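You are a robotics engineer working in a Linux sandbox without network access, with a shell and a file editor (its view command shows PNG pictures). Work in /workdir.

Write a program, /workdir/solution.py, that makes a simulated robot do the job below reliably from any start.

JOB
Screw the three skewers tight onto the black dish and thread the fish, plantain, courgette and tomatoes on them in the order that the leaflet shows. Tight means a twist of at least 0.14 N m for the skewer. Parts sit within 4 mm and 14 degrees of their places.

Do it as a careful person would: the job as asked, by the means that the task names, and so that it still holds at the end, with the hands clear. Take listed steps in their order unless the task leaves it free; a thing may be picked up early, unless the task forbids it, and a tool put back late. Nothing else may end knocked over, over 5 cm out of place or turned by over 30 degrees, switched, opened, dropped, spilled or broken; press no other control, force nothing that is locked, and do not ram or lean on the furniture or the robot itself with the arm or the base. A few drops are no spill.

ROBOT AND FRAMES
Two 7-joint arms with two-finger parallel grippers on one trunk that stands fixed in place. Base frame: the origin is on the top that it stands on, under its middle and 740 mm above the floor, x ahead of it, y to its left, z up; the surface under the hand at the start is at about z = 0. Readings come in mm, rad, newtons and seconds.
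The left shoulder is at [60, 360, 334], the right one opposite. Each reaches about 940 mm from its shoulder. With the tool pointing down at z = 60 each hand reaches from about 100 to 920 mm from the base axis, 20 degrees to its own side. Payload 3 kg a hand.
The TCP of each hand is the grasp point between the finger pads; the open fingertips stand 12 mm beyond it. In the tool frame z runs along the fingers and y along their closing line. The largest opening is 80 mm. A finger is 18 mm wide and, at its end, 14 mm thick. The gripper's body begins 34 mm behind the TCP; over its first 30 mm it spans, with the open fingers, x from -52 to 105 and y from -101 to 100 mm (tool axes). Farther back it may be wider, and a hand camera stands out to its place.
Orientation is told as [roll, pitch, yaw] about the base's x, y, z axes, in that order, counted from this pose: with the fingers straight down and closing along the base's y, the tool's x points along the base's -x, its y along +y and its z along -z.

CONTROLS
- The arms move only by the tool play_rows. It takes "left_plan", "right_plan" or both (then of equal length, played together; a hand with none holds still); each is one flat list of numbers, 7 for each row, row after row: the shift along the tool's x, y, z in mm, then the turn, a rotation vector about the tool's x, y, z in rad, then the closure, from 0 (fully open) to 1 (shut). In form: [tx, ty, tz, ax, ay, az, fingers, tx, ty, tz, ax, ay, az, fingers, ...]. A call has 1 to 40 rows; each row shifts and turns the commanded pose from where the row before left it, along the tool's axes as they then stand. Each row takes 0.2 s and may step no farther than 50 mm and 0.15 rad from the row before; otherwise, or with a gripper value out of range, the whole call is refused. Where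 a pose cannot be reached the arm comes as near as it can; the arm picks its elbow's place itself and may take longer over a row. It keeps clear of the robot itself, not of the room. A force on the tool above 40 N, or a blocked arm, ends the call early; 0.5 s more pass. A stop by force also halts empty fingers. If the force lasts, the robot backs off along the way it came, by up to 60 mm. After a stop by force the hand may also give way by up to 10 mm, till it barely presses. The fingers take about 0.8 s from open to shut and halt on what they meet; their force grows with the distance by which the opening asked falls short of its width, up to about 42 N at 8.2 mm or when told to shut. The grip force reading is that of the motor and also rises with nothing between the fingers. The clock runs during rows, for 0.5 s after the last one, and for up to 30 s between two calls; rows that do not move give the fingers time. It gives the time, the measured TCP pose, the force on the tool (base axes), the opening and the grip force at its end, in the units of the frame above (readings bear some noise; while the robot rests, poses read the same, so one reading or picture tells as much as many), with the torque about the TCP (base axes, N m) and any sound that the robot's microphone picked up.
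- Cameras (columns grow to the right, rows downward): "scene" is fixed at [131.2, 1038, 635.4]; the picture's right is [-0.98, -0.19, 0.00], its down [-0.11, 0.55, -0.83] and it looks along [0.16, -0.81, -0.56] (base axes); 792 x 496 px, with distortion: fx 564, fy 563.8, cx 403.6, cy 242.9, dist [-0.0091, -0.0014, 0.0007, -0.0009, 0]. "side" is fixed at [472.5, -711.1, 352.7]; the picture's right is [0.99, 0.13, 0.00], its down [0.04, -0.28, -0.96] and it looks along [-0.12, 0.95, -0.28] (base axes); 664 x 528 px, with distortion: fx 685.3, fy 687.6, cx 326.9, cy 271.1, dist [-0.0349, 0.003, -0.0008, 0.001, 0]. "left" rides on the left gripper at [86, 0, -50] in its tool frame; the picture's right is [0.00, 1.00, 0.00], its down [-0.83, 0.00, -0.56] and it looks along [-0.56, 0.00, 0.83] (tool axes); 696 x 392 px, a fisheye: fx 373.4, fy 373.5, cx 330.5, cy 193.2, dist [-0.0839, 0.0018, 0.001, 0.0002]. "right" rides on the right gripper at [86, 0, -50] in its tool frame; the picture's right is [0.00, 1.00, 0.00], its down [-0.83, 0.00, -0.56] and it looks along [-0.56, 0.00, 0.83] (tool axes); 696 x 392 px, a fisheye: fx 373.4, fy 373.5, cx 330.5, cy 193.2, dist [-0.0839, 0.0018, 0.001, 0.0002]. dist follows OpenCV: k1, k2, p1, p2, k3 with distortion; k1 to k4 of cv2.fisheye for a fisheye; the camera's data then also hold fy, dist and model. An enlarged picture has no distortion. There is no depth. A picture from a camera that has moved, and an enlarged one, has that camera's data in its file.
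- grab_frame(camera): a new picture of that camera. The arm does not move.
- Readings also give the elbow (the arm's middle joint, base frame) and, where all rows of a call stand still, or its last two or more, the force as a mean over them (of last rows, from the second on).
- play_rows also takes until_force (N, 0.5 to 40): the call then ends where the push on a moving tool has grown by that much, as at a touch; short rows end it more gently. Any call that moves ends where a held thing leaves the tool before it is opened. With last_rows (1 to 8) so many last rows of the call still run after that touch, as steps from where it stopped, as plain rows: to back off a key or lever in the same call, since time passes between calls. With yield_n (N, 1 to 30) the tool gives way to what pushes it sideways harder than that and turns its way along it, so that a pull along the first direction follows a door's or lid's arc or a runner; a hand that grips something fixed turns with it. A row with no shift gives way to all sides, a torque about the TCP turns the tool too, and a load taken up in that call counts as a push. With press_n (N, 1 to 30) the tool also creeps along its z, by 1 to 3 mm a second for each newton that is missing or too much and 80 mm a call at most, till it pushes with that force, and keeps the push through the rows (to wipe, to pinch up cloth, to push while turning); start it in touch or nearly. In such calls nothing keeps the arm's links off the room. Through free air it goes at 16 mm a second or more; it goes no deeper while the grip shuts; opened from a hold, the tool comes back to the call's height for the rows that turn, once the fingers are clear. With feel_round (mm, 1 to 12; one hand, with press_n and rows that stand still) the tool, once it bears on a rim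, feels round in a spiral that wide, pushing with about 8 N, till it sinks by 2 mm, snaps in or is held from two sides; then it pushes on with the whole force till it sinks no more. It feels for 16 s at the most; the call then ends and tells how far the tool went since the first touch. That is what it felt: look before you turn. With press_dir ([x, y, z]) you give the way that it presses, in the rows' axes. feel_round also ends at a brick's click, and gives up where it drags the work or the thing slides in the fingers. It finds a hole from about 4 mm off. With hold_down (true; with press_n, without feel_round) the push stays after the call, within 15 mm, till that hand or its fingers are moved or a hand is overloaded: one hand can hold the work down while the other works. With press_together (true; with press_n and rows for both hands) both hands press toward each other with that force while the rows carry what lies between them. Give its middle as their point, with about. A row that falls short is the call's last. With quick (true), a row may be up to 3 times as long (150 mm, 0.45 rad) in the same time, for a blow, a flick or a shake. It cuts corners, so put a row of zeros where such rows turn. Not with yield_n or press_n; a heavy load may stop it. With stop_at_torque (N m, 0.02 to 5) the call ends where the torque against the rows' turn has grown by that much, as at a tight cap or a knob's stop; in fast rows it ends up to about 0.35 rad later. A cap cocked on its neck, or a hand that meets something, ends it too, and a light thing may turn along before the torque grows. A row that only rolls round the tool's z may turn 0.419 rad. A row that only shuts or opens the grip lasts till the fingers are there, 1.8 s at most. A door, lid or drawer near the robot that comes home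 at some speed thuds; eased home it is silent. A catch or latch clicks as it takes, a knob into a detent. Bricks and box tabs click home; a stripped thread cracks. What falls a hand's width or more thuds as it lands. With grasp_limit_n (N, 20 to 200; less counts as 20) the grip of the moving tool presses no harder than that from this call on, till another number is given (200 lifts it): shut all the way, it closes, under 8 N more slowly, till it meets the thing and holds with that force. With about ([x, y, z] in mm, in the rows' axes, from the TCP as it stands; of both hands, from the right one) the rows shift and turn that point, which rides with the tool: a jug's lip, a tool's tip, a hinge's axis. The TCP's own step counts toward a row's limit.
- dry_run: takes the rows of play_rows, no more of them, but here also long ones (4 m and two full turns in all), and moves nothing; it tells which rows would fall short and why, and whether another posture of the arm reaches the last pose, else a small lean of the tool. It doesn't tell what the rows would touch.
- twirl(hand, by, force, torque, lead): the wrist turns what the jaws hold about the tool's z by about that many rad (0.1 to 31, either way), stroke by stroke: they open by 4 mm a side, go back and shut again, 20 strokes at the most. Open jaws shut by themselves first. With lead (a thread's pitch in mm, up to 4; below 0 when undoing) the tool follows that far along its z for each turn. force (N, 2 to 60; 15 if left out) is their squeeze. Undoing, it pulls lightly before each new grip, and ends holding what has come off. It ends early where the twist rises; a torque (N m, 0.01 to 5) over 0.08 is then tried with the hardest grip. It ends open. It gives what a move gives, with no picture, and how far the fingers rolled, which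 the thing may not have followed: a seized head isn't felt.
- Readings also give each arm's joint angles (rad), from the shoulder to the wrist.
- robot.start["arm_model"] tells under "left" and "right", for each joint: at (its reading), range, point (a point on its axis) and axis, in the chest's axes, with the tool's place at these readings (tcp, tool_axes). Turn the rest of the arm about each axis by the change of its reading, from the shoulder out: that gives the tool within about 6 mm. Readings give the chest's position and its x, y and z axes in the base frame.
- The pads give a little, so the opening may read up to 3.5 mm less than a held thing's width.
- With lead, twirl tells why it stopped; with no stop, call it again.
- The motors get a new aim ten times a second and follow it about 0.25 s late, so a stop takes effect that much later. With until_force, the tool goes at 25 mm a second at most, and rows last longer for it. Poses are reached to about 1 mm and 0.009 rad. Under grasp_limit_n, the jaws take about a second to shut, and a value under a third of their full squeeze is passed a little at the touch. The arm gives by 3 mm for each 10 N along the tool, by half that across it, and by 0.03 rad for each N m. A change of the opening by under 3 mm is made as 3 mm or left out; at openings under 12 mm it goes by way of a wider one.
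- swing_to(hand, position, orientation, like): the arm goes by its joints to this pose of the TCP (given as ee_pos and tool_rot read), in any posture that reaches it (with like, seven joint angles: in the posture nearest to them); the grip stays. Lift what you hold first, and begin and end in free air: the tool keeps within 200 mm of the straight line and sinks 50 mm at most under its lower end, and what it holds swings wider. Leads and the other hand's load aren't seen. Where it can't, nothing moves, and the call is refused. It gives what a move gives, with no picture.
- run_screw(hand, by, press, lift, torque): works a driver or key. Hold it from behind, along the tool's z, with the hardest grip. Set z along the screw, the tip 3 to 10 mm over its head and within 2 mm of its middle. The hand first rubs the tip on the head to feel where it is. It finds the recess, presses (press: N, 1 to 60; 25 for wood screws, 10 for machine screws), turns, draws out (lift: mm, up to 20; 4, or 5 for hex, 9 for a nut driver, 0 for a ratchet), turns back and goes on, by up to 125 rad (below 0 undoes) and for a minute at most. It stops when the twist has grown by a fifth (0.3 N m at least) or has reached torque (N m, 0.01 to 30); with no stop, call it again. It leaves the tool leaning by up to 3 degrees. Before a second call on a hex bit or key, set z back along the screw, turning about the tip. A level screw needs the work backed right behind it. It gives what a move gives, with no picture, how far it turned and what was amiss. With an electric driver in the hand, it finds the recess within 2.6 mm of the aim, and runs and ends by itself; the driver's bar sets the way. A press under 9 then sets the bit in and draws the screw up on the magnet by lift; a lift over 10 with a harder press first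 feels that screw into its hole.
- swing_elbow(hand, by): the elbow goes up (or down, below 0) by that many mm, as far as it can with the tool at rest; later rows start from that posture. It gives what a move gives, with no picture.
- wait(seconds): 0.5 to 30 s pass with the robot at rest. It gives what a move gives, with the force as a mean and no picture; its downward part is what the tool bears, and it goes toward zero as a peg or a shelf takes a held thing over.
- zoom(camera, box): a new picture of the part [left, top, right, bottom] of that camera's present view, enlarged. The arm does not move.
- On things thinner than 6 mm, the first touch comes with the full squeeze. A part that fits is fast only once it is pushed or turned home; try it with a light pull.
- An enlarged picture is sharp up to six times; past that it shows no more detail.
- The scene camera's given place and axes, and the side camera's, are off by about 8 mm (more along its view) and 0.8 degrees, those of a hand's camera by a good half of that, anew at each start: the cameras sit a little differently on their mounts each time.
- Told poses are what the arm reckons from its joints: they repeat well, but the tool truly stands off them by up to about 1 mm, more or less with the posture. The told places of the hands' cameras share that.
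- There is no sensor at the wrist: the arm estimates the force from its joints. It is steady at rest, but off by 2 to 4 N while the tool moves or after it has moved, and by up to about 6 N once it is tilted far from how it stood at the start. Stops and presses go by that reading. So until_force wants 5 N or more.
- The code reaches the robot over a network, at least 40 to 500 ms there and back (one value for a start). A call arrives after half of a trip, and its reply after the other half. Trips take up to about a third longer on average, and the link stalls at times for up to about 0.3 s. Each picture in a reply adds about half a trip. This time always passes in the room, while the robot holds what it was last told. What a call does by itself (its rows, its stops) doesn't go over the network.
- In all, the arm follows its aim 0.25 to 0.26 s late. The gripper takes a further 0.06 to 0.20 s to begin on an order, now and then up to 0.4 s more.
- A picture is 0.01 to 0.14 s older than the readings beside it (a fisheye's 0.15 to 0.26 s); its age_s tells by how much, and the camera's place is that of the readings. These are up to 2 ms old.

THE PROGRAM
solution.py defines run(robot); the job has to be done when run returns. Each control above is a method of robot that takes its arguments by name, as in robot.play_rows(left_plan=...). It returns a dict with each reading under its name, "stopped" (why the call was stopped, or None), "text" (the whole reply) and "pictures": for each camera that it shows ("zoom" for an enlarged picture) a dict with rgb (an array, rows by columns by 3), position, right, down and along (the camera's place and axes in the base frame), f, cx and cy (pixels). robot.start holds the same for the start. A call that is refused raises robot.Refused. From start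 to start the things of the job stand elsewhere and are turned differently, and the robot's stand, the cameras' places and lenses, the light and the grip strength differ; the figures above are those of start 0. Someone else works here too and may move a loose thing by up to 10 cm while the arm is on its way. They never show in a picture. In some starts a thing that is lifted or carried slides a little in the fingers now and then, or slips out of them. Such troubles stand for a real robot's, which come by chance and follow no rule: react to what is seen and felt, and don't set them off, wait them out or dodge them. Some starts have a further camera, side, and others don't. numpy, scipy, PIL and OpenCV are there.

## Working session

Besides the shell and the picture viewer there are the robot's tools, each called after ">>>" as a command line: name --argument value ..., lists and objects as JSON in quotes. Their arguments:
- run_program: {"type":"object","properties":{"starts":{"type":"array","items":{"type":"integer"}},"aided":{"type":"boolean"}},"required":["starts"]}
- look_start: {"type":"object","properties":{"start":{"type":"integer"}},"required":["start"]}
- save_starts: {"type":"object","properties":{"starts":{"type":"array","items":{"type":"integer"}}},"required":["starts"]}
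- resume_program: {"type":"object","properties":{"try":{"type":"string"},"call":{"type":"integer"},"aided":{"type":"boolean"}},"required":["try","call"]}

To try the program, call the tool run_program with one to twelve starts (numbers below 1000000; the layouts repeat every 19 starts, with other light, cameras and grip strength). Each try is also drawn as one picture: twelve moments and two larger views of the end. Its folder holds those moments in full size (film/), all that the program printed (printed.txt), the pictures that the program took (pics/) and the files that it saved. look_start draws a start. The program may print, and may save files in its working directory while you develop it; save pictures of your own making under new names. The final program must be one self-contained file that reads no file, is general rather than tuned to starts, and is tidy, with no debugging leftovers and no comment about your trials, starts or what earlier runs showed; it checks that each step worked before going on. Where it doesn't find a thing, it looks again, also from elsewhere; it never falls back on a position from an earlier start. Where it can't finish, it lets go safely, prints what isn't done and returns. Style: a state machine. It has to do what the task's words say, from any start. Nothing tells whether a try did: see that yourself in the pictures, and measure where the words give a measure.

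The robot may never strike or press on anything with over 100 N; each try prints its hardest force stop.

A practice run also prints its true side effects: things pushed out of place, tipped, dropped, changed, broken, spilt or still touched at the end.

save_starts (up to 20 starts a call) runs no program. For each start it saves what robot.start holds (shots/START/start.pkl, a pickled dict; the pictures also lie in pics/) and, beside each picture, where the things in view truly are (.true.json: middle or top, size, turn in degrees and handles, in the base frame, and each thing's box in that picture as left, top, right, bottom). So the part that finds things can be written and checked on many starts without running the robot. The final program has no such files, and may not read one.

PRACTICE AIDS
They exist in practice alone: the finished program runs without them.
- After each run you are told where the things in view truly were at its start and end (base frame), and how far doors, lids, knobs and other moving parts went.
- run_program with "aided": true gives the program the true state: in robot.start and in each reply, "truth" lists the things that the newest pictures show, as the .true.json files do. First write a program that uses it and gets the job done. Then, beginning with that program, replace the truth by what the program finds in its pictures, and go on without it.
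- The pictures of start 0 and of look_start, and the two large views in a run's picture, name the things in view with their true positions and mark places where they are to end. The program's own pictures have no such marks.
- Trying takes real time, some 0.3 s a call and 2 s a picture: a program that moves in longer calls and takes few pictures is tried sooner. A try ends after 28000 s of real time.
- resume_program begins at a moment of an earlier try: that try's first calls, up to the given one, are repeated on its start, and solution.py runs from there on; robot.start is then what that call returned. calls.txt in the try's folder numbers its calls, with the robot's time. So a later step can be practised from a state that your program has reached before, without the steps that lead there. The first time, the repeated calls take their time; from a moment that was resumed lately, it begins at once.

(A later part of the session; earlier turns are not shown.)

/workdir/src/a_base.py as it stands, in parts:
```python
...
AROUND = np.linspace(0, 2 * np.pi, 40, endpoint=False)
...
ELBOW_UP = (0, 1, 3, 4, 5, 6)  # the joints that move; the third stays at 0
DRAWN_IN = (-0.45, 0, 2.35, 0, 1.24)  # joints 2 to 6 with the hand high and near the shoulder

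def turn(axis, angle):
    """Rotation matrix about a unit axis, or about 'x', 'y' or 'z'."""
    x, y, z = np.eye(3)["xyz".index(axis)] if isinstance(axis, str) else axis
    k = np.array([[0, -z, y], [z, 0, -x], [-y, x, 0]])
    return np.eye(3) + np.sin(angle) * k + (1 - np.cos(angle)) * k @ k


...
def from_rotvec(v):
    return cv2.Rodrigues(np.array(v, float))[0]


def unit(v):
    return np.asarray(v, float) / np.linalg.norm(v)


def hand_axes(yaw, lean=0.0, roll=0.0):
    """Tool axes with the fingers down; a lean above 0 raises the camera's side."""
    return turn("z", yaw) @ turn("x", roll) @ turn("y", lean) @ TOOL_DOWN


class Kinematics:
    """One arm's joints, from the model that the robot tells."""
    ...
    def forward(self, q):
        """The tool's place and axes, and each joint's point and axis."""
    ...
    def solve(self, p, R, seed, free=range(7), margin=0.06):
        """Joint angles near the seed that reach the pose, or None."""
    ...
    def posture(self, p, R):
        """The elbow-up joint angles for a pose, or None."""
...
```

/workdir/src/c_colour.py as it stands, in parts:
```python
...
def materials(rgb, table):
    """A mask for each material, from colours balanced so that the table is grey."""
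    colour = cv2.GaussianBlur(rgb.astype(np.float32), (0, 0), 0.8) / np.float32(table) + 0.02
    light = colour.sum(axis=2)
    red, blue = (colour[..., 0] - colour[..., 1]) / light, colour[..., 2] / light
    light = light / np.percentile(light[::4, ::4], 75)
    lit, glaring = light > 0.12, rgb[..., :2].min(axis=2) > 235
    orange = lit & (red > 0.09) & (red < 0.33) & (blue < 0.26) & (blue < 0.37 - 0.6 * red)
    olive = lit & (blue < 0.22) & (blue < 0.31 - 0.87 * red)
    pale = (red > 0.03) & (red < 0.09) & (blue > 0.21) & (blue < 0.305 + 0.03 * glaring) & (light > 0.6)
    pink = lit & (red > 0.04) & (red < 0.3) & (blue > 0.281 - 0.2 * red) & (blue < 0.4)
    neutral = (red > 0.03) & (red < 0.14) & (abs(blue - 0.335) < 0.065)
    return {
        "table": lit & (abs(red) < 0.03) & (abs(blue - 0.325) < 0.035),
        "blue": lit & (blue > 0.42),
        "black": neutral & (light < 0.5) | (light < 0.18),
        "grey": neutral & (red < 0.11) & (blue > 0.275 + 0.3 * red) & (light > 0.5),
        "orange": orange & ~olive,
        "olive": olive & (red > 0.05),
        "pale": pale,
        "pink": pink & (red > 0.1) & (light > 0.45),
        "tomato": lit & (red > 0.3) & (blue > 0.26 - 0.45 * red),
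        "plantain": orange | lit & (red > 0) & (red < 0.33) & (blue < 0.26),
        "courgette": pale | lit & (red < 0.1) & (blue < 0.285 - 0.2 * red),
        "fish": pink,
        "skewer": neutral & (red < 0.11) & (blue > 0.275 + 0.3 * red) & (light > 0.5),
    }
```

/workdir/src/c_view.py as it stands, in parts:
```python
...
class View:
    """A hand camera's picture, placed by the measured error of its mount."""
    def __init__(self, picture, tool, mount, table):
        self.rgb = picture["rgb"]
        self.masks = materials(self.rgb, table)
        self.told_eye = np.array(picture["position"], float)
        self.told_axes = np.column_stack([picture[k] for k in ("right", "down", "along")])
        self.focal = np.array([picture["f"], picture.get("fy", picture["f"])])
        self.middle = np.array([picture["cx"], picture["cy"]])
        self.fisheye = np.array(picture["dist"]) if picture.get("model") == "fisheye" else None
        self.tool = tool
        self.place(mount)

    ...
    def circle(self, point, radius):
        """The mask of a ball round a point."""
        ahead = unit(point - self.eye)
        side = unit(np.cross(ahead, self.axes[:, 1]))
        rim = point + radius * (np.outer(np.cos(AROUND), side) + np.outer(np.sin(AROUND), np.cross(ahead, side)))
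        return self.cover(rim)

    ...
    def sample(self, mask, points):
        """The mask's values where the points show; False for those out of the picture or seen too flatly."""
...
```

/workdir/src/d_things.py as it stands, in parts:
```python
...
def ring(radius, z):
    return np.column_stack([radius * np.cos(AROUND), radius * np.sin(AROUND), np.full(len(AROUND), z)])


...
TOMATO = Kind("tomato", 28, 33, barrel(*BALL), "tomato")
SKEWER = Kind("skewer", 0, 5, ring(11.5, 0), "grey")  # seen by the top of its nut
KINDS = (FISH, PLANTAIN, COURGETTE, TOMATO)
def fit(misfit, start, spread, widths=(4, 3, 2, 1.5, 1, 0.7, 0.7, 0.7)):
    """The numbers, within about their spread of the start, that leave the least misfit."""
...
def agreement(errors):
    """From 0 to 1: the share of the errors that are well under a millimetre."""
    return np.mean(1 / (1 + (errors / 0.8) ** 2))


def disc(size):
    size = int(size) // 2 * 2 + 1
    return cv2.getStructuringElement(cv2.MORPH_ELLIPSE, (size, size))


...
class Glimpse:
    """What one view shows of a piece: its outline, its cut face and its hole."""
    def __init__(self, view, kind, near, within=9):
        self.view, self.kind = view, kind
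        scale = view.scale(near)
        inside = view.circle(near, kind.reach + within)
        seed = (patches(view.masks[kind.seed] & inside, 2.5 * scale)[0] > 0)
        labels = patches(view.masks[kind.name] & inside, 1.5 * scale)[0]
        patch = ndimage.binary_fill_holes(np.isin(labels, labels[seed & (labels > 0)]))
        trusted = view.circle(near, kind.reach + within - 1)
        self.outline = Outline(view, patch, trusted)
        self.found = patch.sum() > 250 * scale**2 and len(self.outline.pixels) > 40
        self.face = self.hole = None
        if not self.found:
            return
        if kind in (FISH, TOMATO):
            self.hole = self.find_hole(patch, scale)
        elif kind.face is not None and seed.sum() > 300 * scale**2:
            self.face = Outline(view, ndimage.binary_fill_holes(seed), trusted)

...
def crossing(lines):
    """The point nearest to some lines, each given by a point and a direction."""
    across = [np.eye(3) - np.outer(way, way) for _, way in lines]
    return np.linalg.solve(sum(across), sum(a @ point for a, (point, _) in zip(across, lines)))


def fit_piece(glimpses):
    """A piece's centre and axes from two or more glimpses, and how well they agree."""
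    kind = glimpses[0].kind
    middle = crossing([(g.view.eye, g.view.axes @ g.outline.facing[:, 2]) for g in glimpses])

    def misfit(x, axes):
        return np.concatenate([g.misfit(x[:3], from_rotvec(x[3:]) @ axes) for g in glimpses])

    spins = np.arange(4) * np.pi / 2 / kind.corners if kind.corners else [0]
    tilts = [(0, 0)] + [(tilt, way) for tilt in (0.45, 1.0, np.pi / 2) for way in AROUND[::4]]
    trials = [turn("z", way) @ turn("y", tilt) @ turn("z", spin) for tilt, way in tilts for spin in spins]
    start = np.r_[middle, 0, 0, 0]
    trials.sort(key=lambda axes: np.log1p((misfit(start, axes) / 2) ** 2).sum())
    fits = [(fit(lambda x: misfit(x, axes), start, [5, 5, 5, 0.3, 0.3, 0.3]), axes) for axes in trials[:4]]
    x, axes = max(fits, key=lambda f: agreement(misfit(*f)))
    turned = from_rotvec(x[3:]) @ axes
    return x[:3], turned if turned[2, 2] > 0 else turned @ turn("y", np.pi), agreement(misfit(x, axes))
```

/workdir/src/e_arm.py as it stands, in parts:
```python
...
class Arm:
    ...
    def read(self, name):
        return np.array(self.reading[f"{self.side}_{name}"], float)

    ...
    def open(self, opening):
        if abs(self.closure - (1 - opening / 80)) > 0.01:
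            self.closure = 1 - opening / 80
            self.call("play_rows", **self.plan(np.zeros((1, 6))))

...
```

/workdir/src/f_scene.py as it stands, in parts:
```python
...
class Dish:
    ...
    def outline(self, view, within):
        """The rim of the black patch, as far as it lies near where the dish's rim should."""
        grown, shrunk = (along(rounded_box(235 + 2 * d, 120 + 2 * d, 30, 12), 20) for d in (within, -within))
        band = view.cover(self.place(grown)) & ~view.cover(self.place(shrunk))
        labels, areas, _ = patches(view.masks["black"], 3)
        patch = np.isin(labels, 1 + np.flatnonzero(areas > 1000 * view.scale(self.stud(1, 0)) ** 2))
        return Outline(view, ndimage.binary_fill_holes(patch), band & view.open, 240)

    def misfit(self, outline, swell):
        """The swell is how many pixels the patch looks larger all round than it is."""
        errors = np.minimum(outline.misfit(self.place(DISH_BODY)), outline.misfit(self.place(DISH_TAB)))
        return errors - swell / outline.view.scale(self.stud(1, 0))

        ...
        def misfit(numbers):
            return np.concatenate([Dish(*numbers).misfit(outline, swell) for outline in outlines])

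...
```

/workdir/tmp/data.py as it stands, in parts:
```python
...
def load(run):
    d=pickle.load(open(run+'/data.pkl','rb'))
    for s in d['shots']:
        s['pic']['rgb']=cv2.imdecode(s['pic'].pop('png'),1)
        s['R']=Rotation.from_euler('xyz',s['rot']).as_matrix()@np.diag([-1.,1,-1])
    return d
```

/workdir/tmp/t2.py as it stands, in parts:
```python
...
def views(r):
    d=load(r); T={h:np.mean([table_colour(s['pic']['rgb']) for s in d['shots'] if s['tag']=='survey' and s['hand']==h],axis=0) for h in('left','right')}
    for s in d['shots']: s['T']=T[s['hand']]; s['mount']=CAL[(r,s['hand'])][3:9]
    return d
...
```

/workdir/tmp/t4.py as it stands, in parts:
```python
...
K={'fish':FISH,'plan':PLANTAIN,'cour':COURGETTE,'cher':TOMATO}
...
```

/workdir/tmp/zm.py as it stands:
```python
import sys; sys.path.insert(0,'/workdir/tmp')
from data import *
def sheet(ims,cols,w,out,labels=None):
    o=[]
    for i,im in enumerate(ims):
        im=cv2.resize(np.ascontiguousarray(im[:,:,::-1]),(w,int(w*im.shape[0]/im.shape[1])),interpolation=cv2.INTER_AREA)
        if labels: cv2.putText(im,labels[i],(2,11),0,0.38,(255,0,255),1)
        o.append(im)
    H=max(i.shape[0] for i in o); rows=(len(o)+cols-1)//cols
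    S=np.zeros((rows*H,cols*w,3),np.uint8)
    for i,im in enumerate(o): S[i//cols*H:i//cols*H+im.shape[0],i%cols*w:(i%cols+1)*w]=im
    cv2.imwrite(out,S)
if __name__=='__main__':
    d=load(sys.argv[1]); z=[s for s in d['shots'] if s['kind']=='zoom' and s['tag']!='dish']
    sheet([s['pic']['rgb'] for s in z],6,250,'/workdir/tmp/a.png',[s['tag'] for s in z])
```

View /workdir/tmp/a.png

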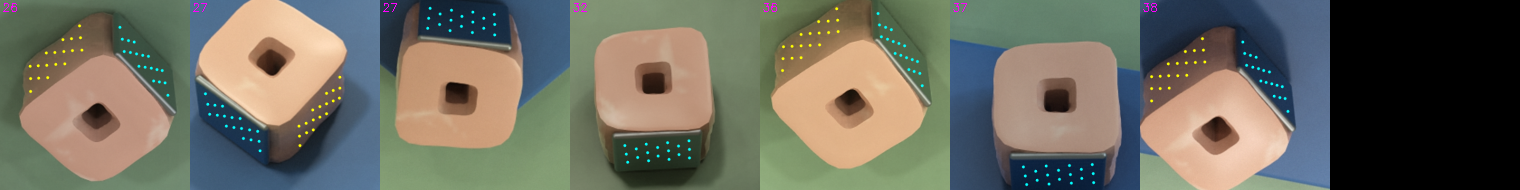

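```bash
cd /workdir; export OMP_NUM_THREADS=1; cat > tmp/t8.py <<'E'
from t2 import views,glob,sheet,sys
from g_plan import *
import pickle
s=pickle.load(open('shots/0/start.pkl','rb')); K=Kinematics(s['arm_model']['right'],np.array(s['chest position']))
print(K.low.round(2),K.high.round(2))
p,R,pts,_=K.forward(np.r_[0,DRAWN_IN,0]); print('drawn in',p.round(),R.round(2).tolist(),pts.round()[3:].tolist())
for z in (15,60,133,160,200,235,330):
  o=[]
  for lean in (0,15,30,45):
    ok=[r for r in range(100,950,5) if K.posture(np.array([60+r,-360,z]),hand_axes(0,np.radians(lean))) is not None]
    o.append((ok[0],ok[-1]))
  free=[]
  for r in range(150,320,10):
    for s3 in (0.7,1.4,-0.7,-1.4):
        if K.solve(np.array([60+r,-360,z]),hand_axes(0),np.array([-s3,0.8,s3,2.7,-s3/2,1,0]),margin=0.05) is not None: free.append(r); break
  print(z,o,free[:1])
E2=[]
for r in sorted(glob.glob('runs/01[45]_*')):
    d=views(r)
    for t in d['truth']:
        S=[s for s in d['shots'] if s['kind']=='zoom' and s['tag']==t['name']+' %d %d'%tuple(t['centre'][:2])]
        if t['name']!='skewer' or len(S)<2: continue
        c0=np.r_[t['centre'][:2],30.5]
        G=[Glimpse(View(s['pic'],s['R'],s['mount'],s['T']),SKEWER,c0+[2,-2,0]) for s in S]
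        if not all(g.found for g in G): print('nf',r,t['centre'],[g.found for g in G]); continue
        f=lambda x: np.concatenate([g.misfit(x,np.eye(3)) for g in G])
        x=fit(f,c0+[2,-2,0],[5,5,2]); E2.append([*(x-c0),agreement(f(x))])
print(len(E2),np.mean(E2,0).round(2),np.std(E2,0).round(2),np.abs(E2).max(0).round(2),np.min(E2,0).round(2))
E
python tmp/t8.py
```

```text
[-2.86 -1.73 -2.86  0.1  -2.86 -0.58 -3.65] [2.86 1.73 2.86 3.04 2.86 3.12 2.08]
drawn in [ 475. -360.  401.] [[-1.0, 0.0, 0.0], [0.0, 1.0, -0.0], [-0.0, -0.0, -1.0]] [[-3.0, -360.0, 654.0], [387.0, -360.0, 608.0], [387.0, -360.0, 608.0], [475.0, -360.0, 501.0]]
15 [(315, 780), (265, 725), (210, 670), (145, 620)] [180]
60 [(335, 785), (280, 730), (220, 675), (160, 630)] [270]
133 [(340, 785), (285, 735), (225, 680), (170, 635)] [300]
160 [(340, 785), (280, 735), (220, 680), (165, 635)] [300]
200 [(330, 785), (270, 730), (210, 680), (160, 630)] [290]
235 [(315, 780), (250, 725), (195, 680), (145, 625)] [280]
330 [(240, 760), (155, 710), (100, 655), (100, 605)] [180]
30 [-0.38  0.02 -2.77  0.74] [0.71 0.61 1.1  0.04] [2.15 1.37 6.06 0.82] [-2.15 -1.37 -6.06  0.68]
```

```bash
cd /workdir; export OMP_NUM_THREADS=1; python - <<'E'
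import sys; sys.path.insert(0,'src')
from g_plan import *
import pickle
s=pickle.load(open('shots/0/start.pkl','rb')); K=Kinematics(s['arm_model']['right'],np.array(s['chest position']))
print(K.posture(np.array([60+290,-360,430]),hand_axes(0,0.0)).round(2))
def sub(f,a,b):
    s=open(f).read(); assert a in s,(f,a); open(f,'w').write(s.replace(a,b))
q=K.posture(np.array([60+290,-360,430]),hand_axes(0,0.0)).round(2)
sub('src/a_base.py','(-0.45, 0, 2.35, 0, 1.24)','(%g, 0, %g, 0, %g)'%(q[1],q[3],q[5]))
sub('src/c_colour.py','''        "pink": pink''','''        "flesh": pink & (red > 0.075),
        "pink": pink''')
sub('src/d_things.py','ring(11.5, 0), "grey")','ring(11.5, -2.5), "grey")')
sub('src/d_things.py','''        inside = view.circle(near, kind.reach + within)
''','''        inside = view.circle(near, kind.reach + within) & view.open
''')
sub('src/d_things.py','''        trusted = view.circle(near, kind.reach + within - 1)
''','''        trusted = cv2.erode(inside.astype(np.uint8), disc(5)) > 0
''')
sub('src/d_things.py','''def fit_piece(glimpses):
    """A piece's centre and axes from two or more glimpses, and how well they agree."""
    kind = glimpses[0].kind
    middle = crossing([(g.view.eye, g.view.axes @ g.outline.facing[:, 2]) for g in glimpses])

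    def misfit(x, axes):
        return np.concatenate([g.misfit(x[:3], from_rotvec(x[3:]) @ axes) for g in glimpses])

    spins''','''def adjusted(glimpses, centre, axes, shifts, turns=()):
    """The pose that fits best, and how well, given the ways in which it may be shifted and turned and how far."""
    ways = np.array([np.r_[shift, 0, 0, 0] for shift in shifts] + [np.r_[0, 0, 0, way] for way in turns])

    def pose(x):
        change = x @ ways
        return centre + change[:3], from_rotvec(change[3:]) @ axes

    def misfit(x):
        return np.concatenate([glimpse.misfit(*pose(x)) for glimpse in glimpses])

    x = fit(misfit, np.zeros(len(ways)), np.ones(len(ways)))
    return *pose(x), agreement(misfit(x))


def fit_piece(glimpses):
    """A piece's centre and axes from two or more glimpses, and how well they agree."""
    kind = glimpses[0].kind
    middle = crossing([(g.view.eye, g.view.axes @ g.outline.facing[:, 2]) for g in glimpses])
    spins''')
s=open('src/d_things.py').read(); a=s.index('    start = np.r_[middle, 0, 0, 0]')
s=s[:a]+'''    trials.sort(key=lambda axes: sum(np.log1p((g.misfit(middle, axes) / 2) ** 2).sum() for g in glimpses))
    fits = [adjusted(glimpses, middle, axes, 5 * np.eye(3), 0.3 * np.eye(3)) for axes in trials[:4]]
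    centre, axes, quality = max(fits, key=lambda found: found[2])
    return centre, axes if axes[2, 2] > 0 else axes @ turn("y", np.pi), quality


def skin_sides(views, centre, axes):
    """A fish chunk's axes, turned in each way that may bring its skin to its own -y."""
    side = np.array([(x, -16.8, z) for x in np.linspace(-9, 9, 7) for z in np.linspace(-7, 7, 5)])
    unseen = []
    for turned in (axes @ turn("z", angle) for angle in AROUND[::10]):
        facing = [-turned[:, 1] @ unit(view.eye - centre + 17 * turned[:, 1]) for view in views]
        view = views[np.argmax(facing)]
        if max(facing) < 0.2:
            unseen.append(turned)
        elif view.sample(view.masks["flesh"], centre + side @ turned.T).mean() < 0.4:
            return [turned]
    return unseen or [axes]
'''
open('src/d_things.py','w').write(s)
sub('src/c_view.py','''        self.tool = tool
''','''        self.open = np.ones(self.rgb.shape[:2], bool)
        self.tool = tool
''')
E
python tmp/t4.py | tail -8; cat runs/009*/solution.py | tail -25 | cut -c1-180; grep -v "^left_\|joint\|elbow\|chest" runs/009*/printed.txt | cut -c1-200 | head -40
```

```text
[-0.   -0.87  0.    2.56  0.    1.45 -0.  ]
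22 plantain [225.0, 317.0, 11.0] [ 0.2  0.4 -2.8] tilt 2/0 dy -0 q 0.86
27 tomato [311.0, -368.0, 26.0] [0.1 1.6 3. ] tilt 0/0 dy 0 q 0.91
27 fish [402.0, 296.0, 25.0] [ 1.5  1.1 -2.6] tilt 5/0 dy 2 q 0.78
37 courgette [413.0, -333.0, 9.0] [ 0.5  1.  -2.6] tilt 2/0 dy 0 q 0.81
plantain 30 [ 0.18  0.05 -1.29  0.79  0.08  0.92  0.2 ] [0.93 0.46 0.78 0.87 0.48 0.03 0.01]
fish 28 [ 0.07  0.3  -1.19  2.42  0.47  0.87  0.19] [0.84 0.49 0.68 2.58 0.64 0.04 0.01]
courgette 28 [-0.04  0.29 -0.56  1.41  0.    0.84  0.18] [0.76 0.52 0.81 0.9  0.   0.06 0.  ]
tomato 27 [-0.39  0.18  0.26  2.78  0.    0.93  0.19] [0.73 0.61 1.17 1.01 0.   0.05 0.  ]
    return Rot.from_euler('z',yaw).as_matrix()@Rot.from_euler('x',np.radians(ro)).as_matrix()@Rot.from_euler('y',np.radians(th)).as_matrix()@R0
def run(robot):
    b=Bot(robot)
    h='right'
    def tr(box=[260,280,380,370]):
        r=b.call('zoom',camera='side',box=box)
        print('   ',[(t['name'],t['centre'],t['yaw'],t['tilt'],t['foot_top_z']) for t in r.get('truth',[]) if t['name'] in('skewer','skewer dish') and t['centre'][1]>0])
    def sh(tag,r): print(tag,r['time'],r['right_ee_pos'],r['right_tool_rot'],'F',r['right_force'],'T',r['right_ft_torque'],r['right_opening'],r['right_gripper_force'],(r['stopped']
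    b.g[h]=0.85
    P=np.array([350.3,201,33.])
    b.move(h,[350.3,201,200],rpy(0,0,1.3))
    y0=0.9
    b.move(h,[350.3,201,200],nutR(y0),g=0.5); print(b.last['right_joint angles'])
    b.move(h,[350.3,201,200],nutR(y0),g=0.5)
    tr([200,130,420,370])
    b.move(h,P+[0,0,60],nutR(y0),step=5,until_force=6)
    tr([200,130,420,370])
    b.move(h,P,nutR(y0),step=5,until_force=6); print(b.last['right_joint angles'])
    b.call('wait',seconds=0.5)
    tr([240,200,420,370]); b.call('grab_frame',camera=h)
    r=b.call('play_rows',right_plan=[0,0,0,0,0,0,1]*3,grasp_limit_n=20); sh('shut',r)
    tr()
    up=nutR(0).T@[0,0,1]
    for i in range(8):
        r=b.call('play_rows',right_plan=([0,0,0]+list(-up*0.035)+[1])*2); sh('turn',r); tr()
move right t 160.8 [350.1, 200.9, 200.0] [0.0, -0.003, 1.298] F [-0.9, 0.9, -1.4] T [-0.04, 0.06, -0.05] op 11.9 gf 0.1 stop None pics [] dt 0.6
move right t 162.8 [349.4, 201.2, 200.0] [0.18, 0.691, 1.019] F [-1.4, -0.1, 0.4] T [-0.09, 0.11, 0.07] op 40.0 gf 0.1 stop None pics [] dt 0.8
[0.885, 0.934, 0.253, 0.99, 0.037, 1.909, 0.155]
move right t 163.7 [350.7, 201.2, 200.4] [0.185, 0.691, 1.021] F [-1.1, 0.1, 0.3] T [-0.13, 0.16, 0.12] op 40.0 gf 0.0 stop None pics [] dt 0.4
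    [('skewer dish', [351.0, 189.0, 15.0], -87.0, 0, [0.0, 29.0]), ('skewer', [350.0, 201.0, 91.0], -130.0, 0, [18.0, 163.0])]
move right t 169.0 [351.3, 200.1, 92.6] [0.185, 0.693, 1.014] F [0.5, -0.1, -1.6] T [-0.22, 0.29, 0.13] op 40.0 gf 0.1 stop None pics [] dt 2.1
    [('skewer dish', [351.0, 189.0, 15.0], -87.0, 0, [0.0, 29.0]), ('skewer', [350.0, 201.0, 91.0], -130.0, 0, [18.0, 163.0])]
move right t 172.3 [350.7, 200.4, 32.2] [0.176, 0.688, 1.009] F [-1.9, -0.1, -0.8] T [-0.12, 0.07, 0.3] op 40.0 gf 0.0 stop None pics [] dt 1.2
[0.901, 1.176, 0.227, 0.983, 0.003, 1.672, 0.119]
    [('skewer dish', [351.0, 189.0, 15.0], -87.0, 0, [0.0, 29.0]), ('skewer', [350.0, 201.0, 91.0], -130.0, 0, [18.0, 163.0])]
shut 180.1 [351.1, 200.0, 32.5] [0.162, 0.695, 1.004] F [-1.2, -2.9, 0.7] T [-0.47, -0.13, 0.33] 27.3 20.1 
    [('skewer dish', [351.0, 189.0, 15.0], -87.0, 0, [0.0, 29.0]), ('skewer', [350.0, 201.0, 91.0], -130.0, 0, [18.0, 163.0])]
turn 181.4 [350.4, 199.7, 33.1] [0.159, 0.694, 0.93] F [-1.7, -3.5, 1.4] T [-0.42, -0.2, 0.27] 27.0 18.8 
    [('skewer dish', [351.0, 189.0, 15.0], -87.0, 0, [0.0, 29.0]), ('skewer', [351.0, 201.0, 91.0], -130.0, 0, [18.0, 163.0])]
turn 182.7 [349.8, 199.8, 33.8] [0.16, 0.694, 0.865] F [-3.4, -5.5, 4.6] T [-0.34, -0.13, 0.13] 26.7 17.3 
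    [('skewer dish', [351.0, 190.0, 15.0], -87.0, 0, [0.0, 29.0]), ('skewer', [350.0, 202.0, 91.0], -130.0, 0, [18.0, 163.0])]
turn 184.1 [349.3, 199.6, 33.8] [0.154, 0.693, 0.791] F [-3.4, -7.5, 4.8] T [-0.24, -0.15, 0.1] 26.7 16.8 
    [('skewer dish', [351.0, 190.0, 15.0], -87.0, 0, [0.0, 29.0]), ('skewer', [350.0, 202.0, 91.0], -130.0, 0, [18.0, 163.0])]
turn 185.9 [348.9, 199.8, 34.1] [0.159, 0.698, 0.725] F [-5.4, -6.8, 5.6] T [-0.42, -0.07, 0.0] 26.1 19.2 
    [('skewer dish', [351.0, 190.0, 15.0], -88.0, 0, [0.0, 29.0]), ('skewer', [351.0, 202.0, 91.0], -130.0, 0, [18.0, 163.0])]
turn 187.2 [348.8, 200.2, 34.2] [0.162, 0.695, 0.654] F [-4.6, -5.6, 4.1] T [-0.46, -0.15, 0.31] 25.8 18.3 
    [('skewer dish', [352.0, 191.0, 15.0], -88.0, 0, [0.0, 29.0]), ('skewer', [351.0, 203.0, 91.0], -131.0, 0, [18.0, 163.0])]
turn 188.5 [348.9, 200.6, 33.9] [0.161, 0.691, 0.59] F [-7.1, -6.3, 4.3] T [-0.31, -0.33, 0.26] 26.1 19.1 
    [('skewer dish', [352.0, 191.0, 15.0], -88.0, 0, [0.0, 29.0]), ('skewer', [351.0, 203.0, 91.0], -131.0, 0, [18.0, 163.0])]
turn 189.9 [347.8, 200.4, 34.2] [0.166, 0.696, 0.518] F [-6.0, -4.9, 4.6] T [-0.34, 0.07, 0.21] 26.1 19.0 
    [('skewer dish', [352.0, 191.0, 15.0], -88.0, 0, [0.0, 29.0]), ('skewer', [351.0, 203.0, 91.0], -131.0, 0, [18.0, 163.0])]
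turn 191.3 [347.7, 200.8, 34.3] [0.167, 0.693, 0.452] F [-5.8, -3.7, 4.3] T [-0.45, 0.02, 0.3] 25.8 18.7 
    [('skewer dish', [352.0, 191.0, 15.0], -88.0, 0, [0.0, 29.0]), ('skewer', [352.0, 203.0, 91.0], -131.0, 0, [18.0, 163.0])]
```

```bash
cd /workdir; cat runs/010*/solution.py | tail -14 | cut -c1-180; grep -v "^left_\|joint\|elbow\|chest" runs/010*/printed.txt | cut -c1-150 | sed -n 4,40p; python - <<'E'
import pickle
s=pickle.load(open('/workdir/shots/0/start.pkl','rb')); print({k:(type(v).__name__) for k,v in s.items()})
E
python -c "
import json;print(json.load(open('/workdir/shots/0/pics/000_scene.true.json'))['things'][:2])"
```

```text
        r=b.call('zoom',camera='side',box=box)
        print('   ',[(t['centre'],t['yaw'],t['tilt']) for t in r.get('truth',[]) if t['name'] in('skewer','skewer dish') and t['centre'][1]>0])
    def sh(tag,r): print(tag,r['right_ee_pos'],r['right_tool_rot'],'F',r['right_force'],'T',r['right_ft_torque'],r['right_opening'],r['right_gripper_force'],(r['stopped'] or '')[:9
    b.g[h]=0.5
    P=np.array([350.3,201,37.])
    y0=0.9
    up=nutR(0).T@[0,0,1]
    for lim in (20,30,200):
        b.move(h,P,nutR(y0,ro=7),step=5,g=0.5); b.move(h,P,nutR(y0,ro=7),step=5)
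        r=b.call('play_rows',right_plan=[0,0,0,0,0,0,1]*3,grasp_limit_n=lim); sh('shut',r)
        tr()
        for i in range(4):
            r=b.call('play_rows',right_plan=([0,0,0]+list(-up*0.05)+[1])*2); sh('turn',r); tr()
        r=b.call('play_rows',right_plan=[0,0,0,0,0,0,0.5]); sh('open',r); tr()
    [([351.0, 189.0, 15.0], -87.0, 0), ([350.0, 201.0, 91.0], -130.0, 0)]
turn [350.7, 200.4, 37.2] [0.152, 0.693, 0.902] F [-0.8, -4.2, -0.9] T [-0.15, 0.0, 0.13] 25.5 18.8  []
    [([351.0, 189.0, 15.0], -87.0, 0), ([350.0, 201.0, 91.0], -130.0, 0)]
turn [350.9, 200.7, 37.2] [0.149, 0.695, 0.798] F [-1.0, -4.1, 3.0] T [-0.32, -0.1, 0.22] 25.2 18.0  []
    [([351.0, 189.0, 15.0], -87.0, 0), ([350.0, 201.0, 91.0], -130.0, 0)]
turn [351.4, 201.3, 37.3] [0.153, 0.688, 0.707] F [-0.8, -2.6, -0.7] T [-0.26, -0.05, 0.28] 24.9 17.5  []
    [([351.0, 189.0, 15.0], -87.0, 0), ([350.0, 201.0, 91.0], -130.0, 0)]
turn [351.4, 201.1, 37.4] [0.152, 0.686, 0.604] F [3.3, -4.0, 0.4] T [-0.21, -0.09, 0.23] 25.2 18.1  []
    [([351.0, 189.0, 15.0], -87.0, 0), ([350.0, 201.0, 91.0], -132.0, 0)]
open [351.3, 201.2, 37.4] [0.147, 0.686, 0.602] F [-0.9, -1.8, 0.7] T [0.04, 0.01, 0.02] 40.0 0.0  []
    [([351.0, 189.0, 15.0], -87.0, 0), ([350.0, 201.0, 91.0], -132.0, 0)]
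move right t 185.0 [350.1, 201.0, 36.4] [0.178, 0.689, 1.009] F [-1.5, -1.2, -0.9] T [0.09, 0.03, 0.03] op 40.0 gf 0.1 stop None pics [] dt 0.6
move right t 185.9 [349.8, 201.6, 37.4] [0.156, 0.697, 1.002] F [-0.7, -1.8, -1.9] T [0.07, 0.08, 0.05] op 40.0 gf 0.0 stop None pics [] dt 0.4
shut [350.3, 200.9, 38.1] [0.145, 0.693, 0.994] F [1.5, -2.9, -0.3] T [-0.1, -0.18, 0.04] 25.2 25.2  []
    [([351.0, 189.0, 15.0], -87.0, 0), ([350.0, 202.0, 91.0], -132.0, 0)]
turn [349.7, 200.2, 37.8] [0.143, 0.69, 0.896] F [-0.3, -5.1, -0.7] T [-0.12, 0.0, 0.09] 25.2 24.9  []
    [([351.0, 189.0, 15.0], -87.0, 0), ([350.0, 202.0, 91.0], -132.0, 0)]
turn [349.7, 200.3, 37.9] [0.147, 0.686, 0.801] F [-0.7, -2.5, -1.2] T [-0.28, -0.04, 0.15] 24.9 23.8  []
    [([351.0, 189.0, 15.0], -87.0, 0), ([350.0, 202.0, 91.0], -132.0, 0)]
turn [350.3, 200.9, 38.0] [0.145, 0.686, 0.698] F [-0.7, -1.8, -0.8] T [-0.11, -0.14, 0.13] 24.9 23.2  []
    [([351.0, 189.0, 15.0], -87.0, 0), ([350.0, 202.0, 91.0], -132.0, 0)]
turn [350.7, 201.0, 38.0] [0.148, 0.684, 0.602] F [1.3, -1.8, -0.2] T [-0.17, -0.2, 0.15] 24.9 23.5  []
    [([351.0, 189.0, 15.0], -87.0, 0), ([350.0, 202.0, 91.0], -134.0, 0)]
open [350.1, 201.2, 38.0] [0.158, 0.68, 0.607] F [-2.5, -0.8, 0.6] T [0.05, -0.07, -0.01] 39.7 0.0  []
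    [([351.0, 189.0, 15.0], -87.0, 0), ([350.0, 202.0, 91.0], -134.0, 0)]
move right t 196.2 [350.5, 200.9, 37.5] [0.159, 0.691, 1.002] F [-1.2, -0.7, -3.5] T [-0.2, 0.11, 0.09] op 39.7 gf 0.0 stop None pics [] dt 0.9
move right t 197.1 [350.2, 200.9, 36.1] [0.159, 0.693, 1.0] F [-1.9, -0.7, -3.3] T [-0.17, 0.08, 0.14] op 39.7 gf 0.0 stop None pics [] dt 0.4
shut [350.3, 200.9, 36.3] [0.143, 0.695, 0.99] F [-0.9, -0.8, -3.0] T [-0.44, -0.16, 0.1] 25.2 41.9  []
    [([351.0, 190.0, 15.0], -87.0, 0), ([350.0, 202.0, 91.0], -134.0, 0)]
turn [349.9, 200.7, 36.5] [0.131, 0.695, 0.889] F [-2.2, -3.8, -1.7] T [-0.37, -0.22, 0.38] 25.2 42.1  []
    [([351.0, 190.0, 15.0], -87.0, 0), ([350.0, 202.0, 91.0], -138.0, 0)]
turn [349.8, 200.6, 36.5] [0.141, 0.691, 0.792] F [-0.9, -3.0, -0.4] T [-0.46, -0.15, 0.26] 25.2 42.5  []
    [([351.0, 190.0, 15.0], -87.0, 0), ([350.0, 202.0, 91.0], -141.0, 0)]
turn [349.4, 200.6, 36.4] [0.142, 0.691, 0.693] F [-2.6, -2.3, 0.0] T [-0.46, -0.21, 0.22] 24.9 42.4  []
    [([351.0, 190.0, 15.0], -87.0, 0), ([350.0, 202.0, 91.0], -141.0, 0)]
turn [349.6, 200.9, 36.5] [0.138, 0.689, 0.588] F [0.7, -4.2, -0.4] T [-0.42, -0.01, 0.12] 24.6 41.3  []
    [([351.0, 190.0, 15.0], -87.0, 0), ([350.0, 202.0, 91.0], -141.0, 0)]
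{'stopped': 'NoneType', 'text': 'str', 'time': 'float', 'left_ee_pos': 'list', 'left_tool_rot': 'list', 'left_force': 'list', 'left_ft_torque': 'list', 'left_opening': 'float', 'left_gripper_force': 'float', 'left_joint angles': 'list', 'left_elbow': 'list', 'right_ee_pos': 'list', 'right_tool_rot': 'list', 'right_force': 'list', 'right_ft_torque': 'list', 'right_opening': 'float', 'right_gripper_force': 'float', 'right_joint angles': 'list', 'right_elbow': 'list', 'chest position': 'list', 'chest axes': 'list', 'pictures': 'dict', 'arm_model': 'dict'}
[{'name': 'skewer dish', 'centre': [351.0, 189.0, 15.0], 'size': [259.0, 120.0, 29.0], 'yaw': -87.0, 'tilt': 0, 'foot_top_z': [0.0, 29.0], 'box': [331, 213, 413, 301]}, {'name': 'plantain slice', 'centre': [210.0, 182.0, 11.0], 'size': [41.0, 41.0, 21.0], 'yaw': -20.0, 'tilt': 0, 'foot_top_z': [0.0, 21.0], 'box': [440, 249, 462, 271]}]
```

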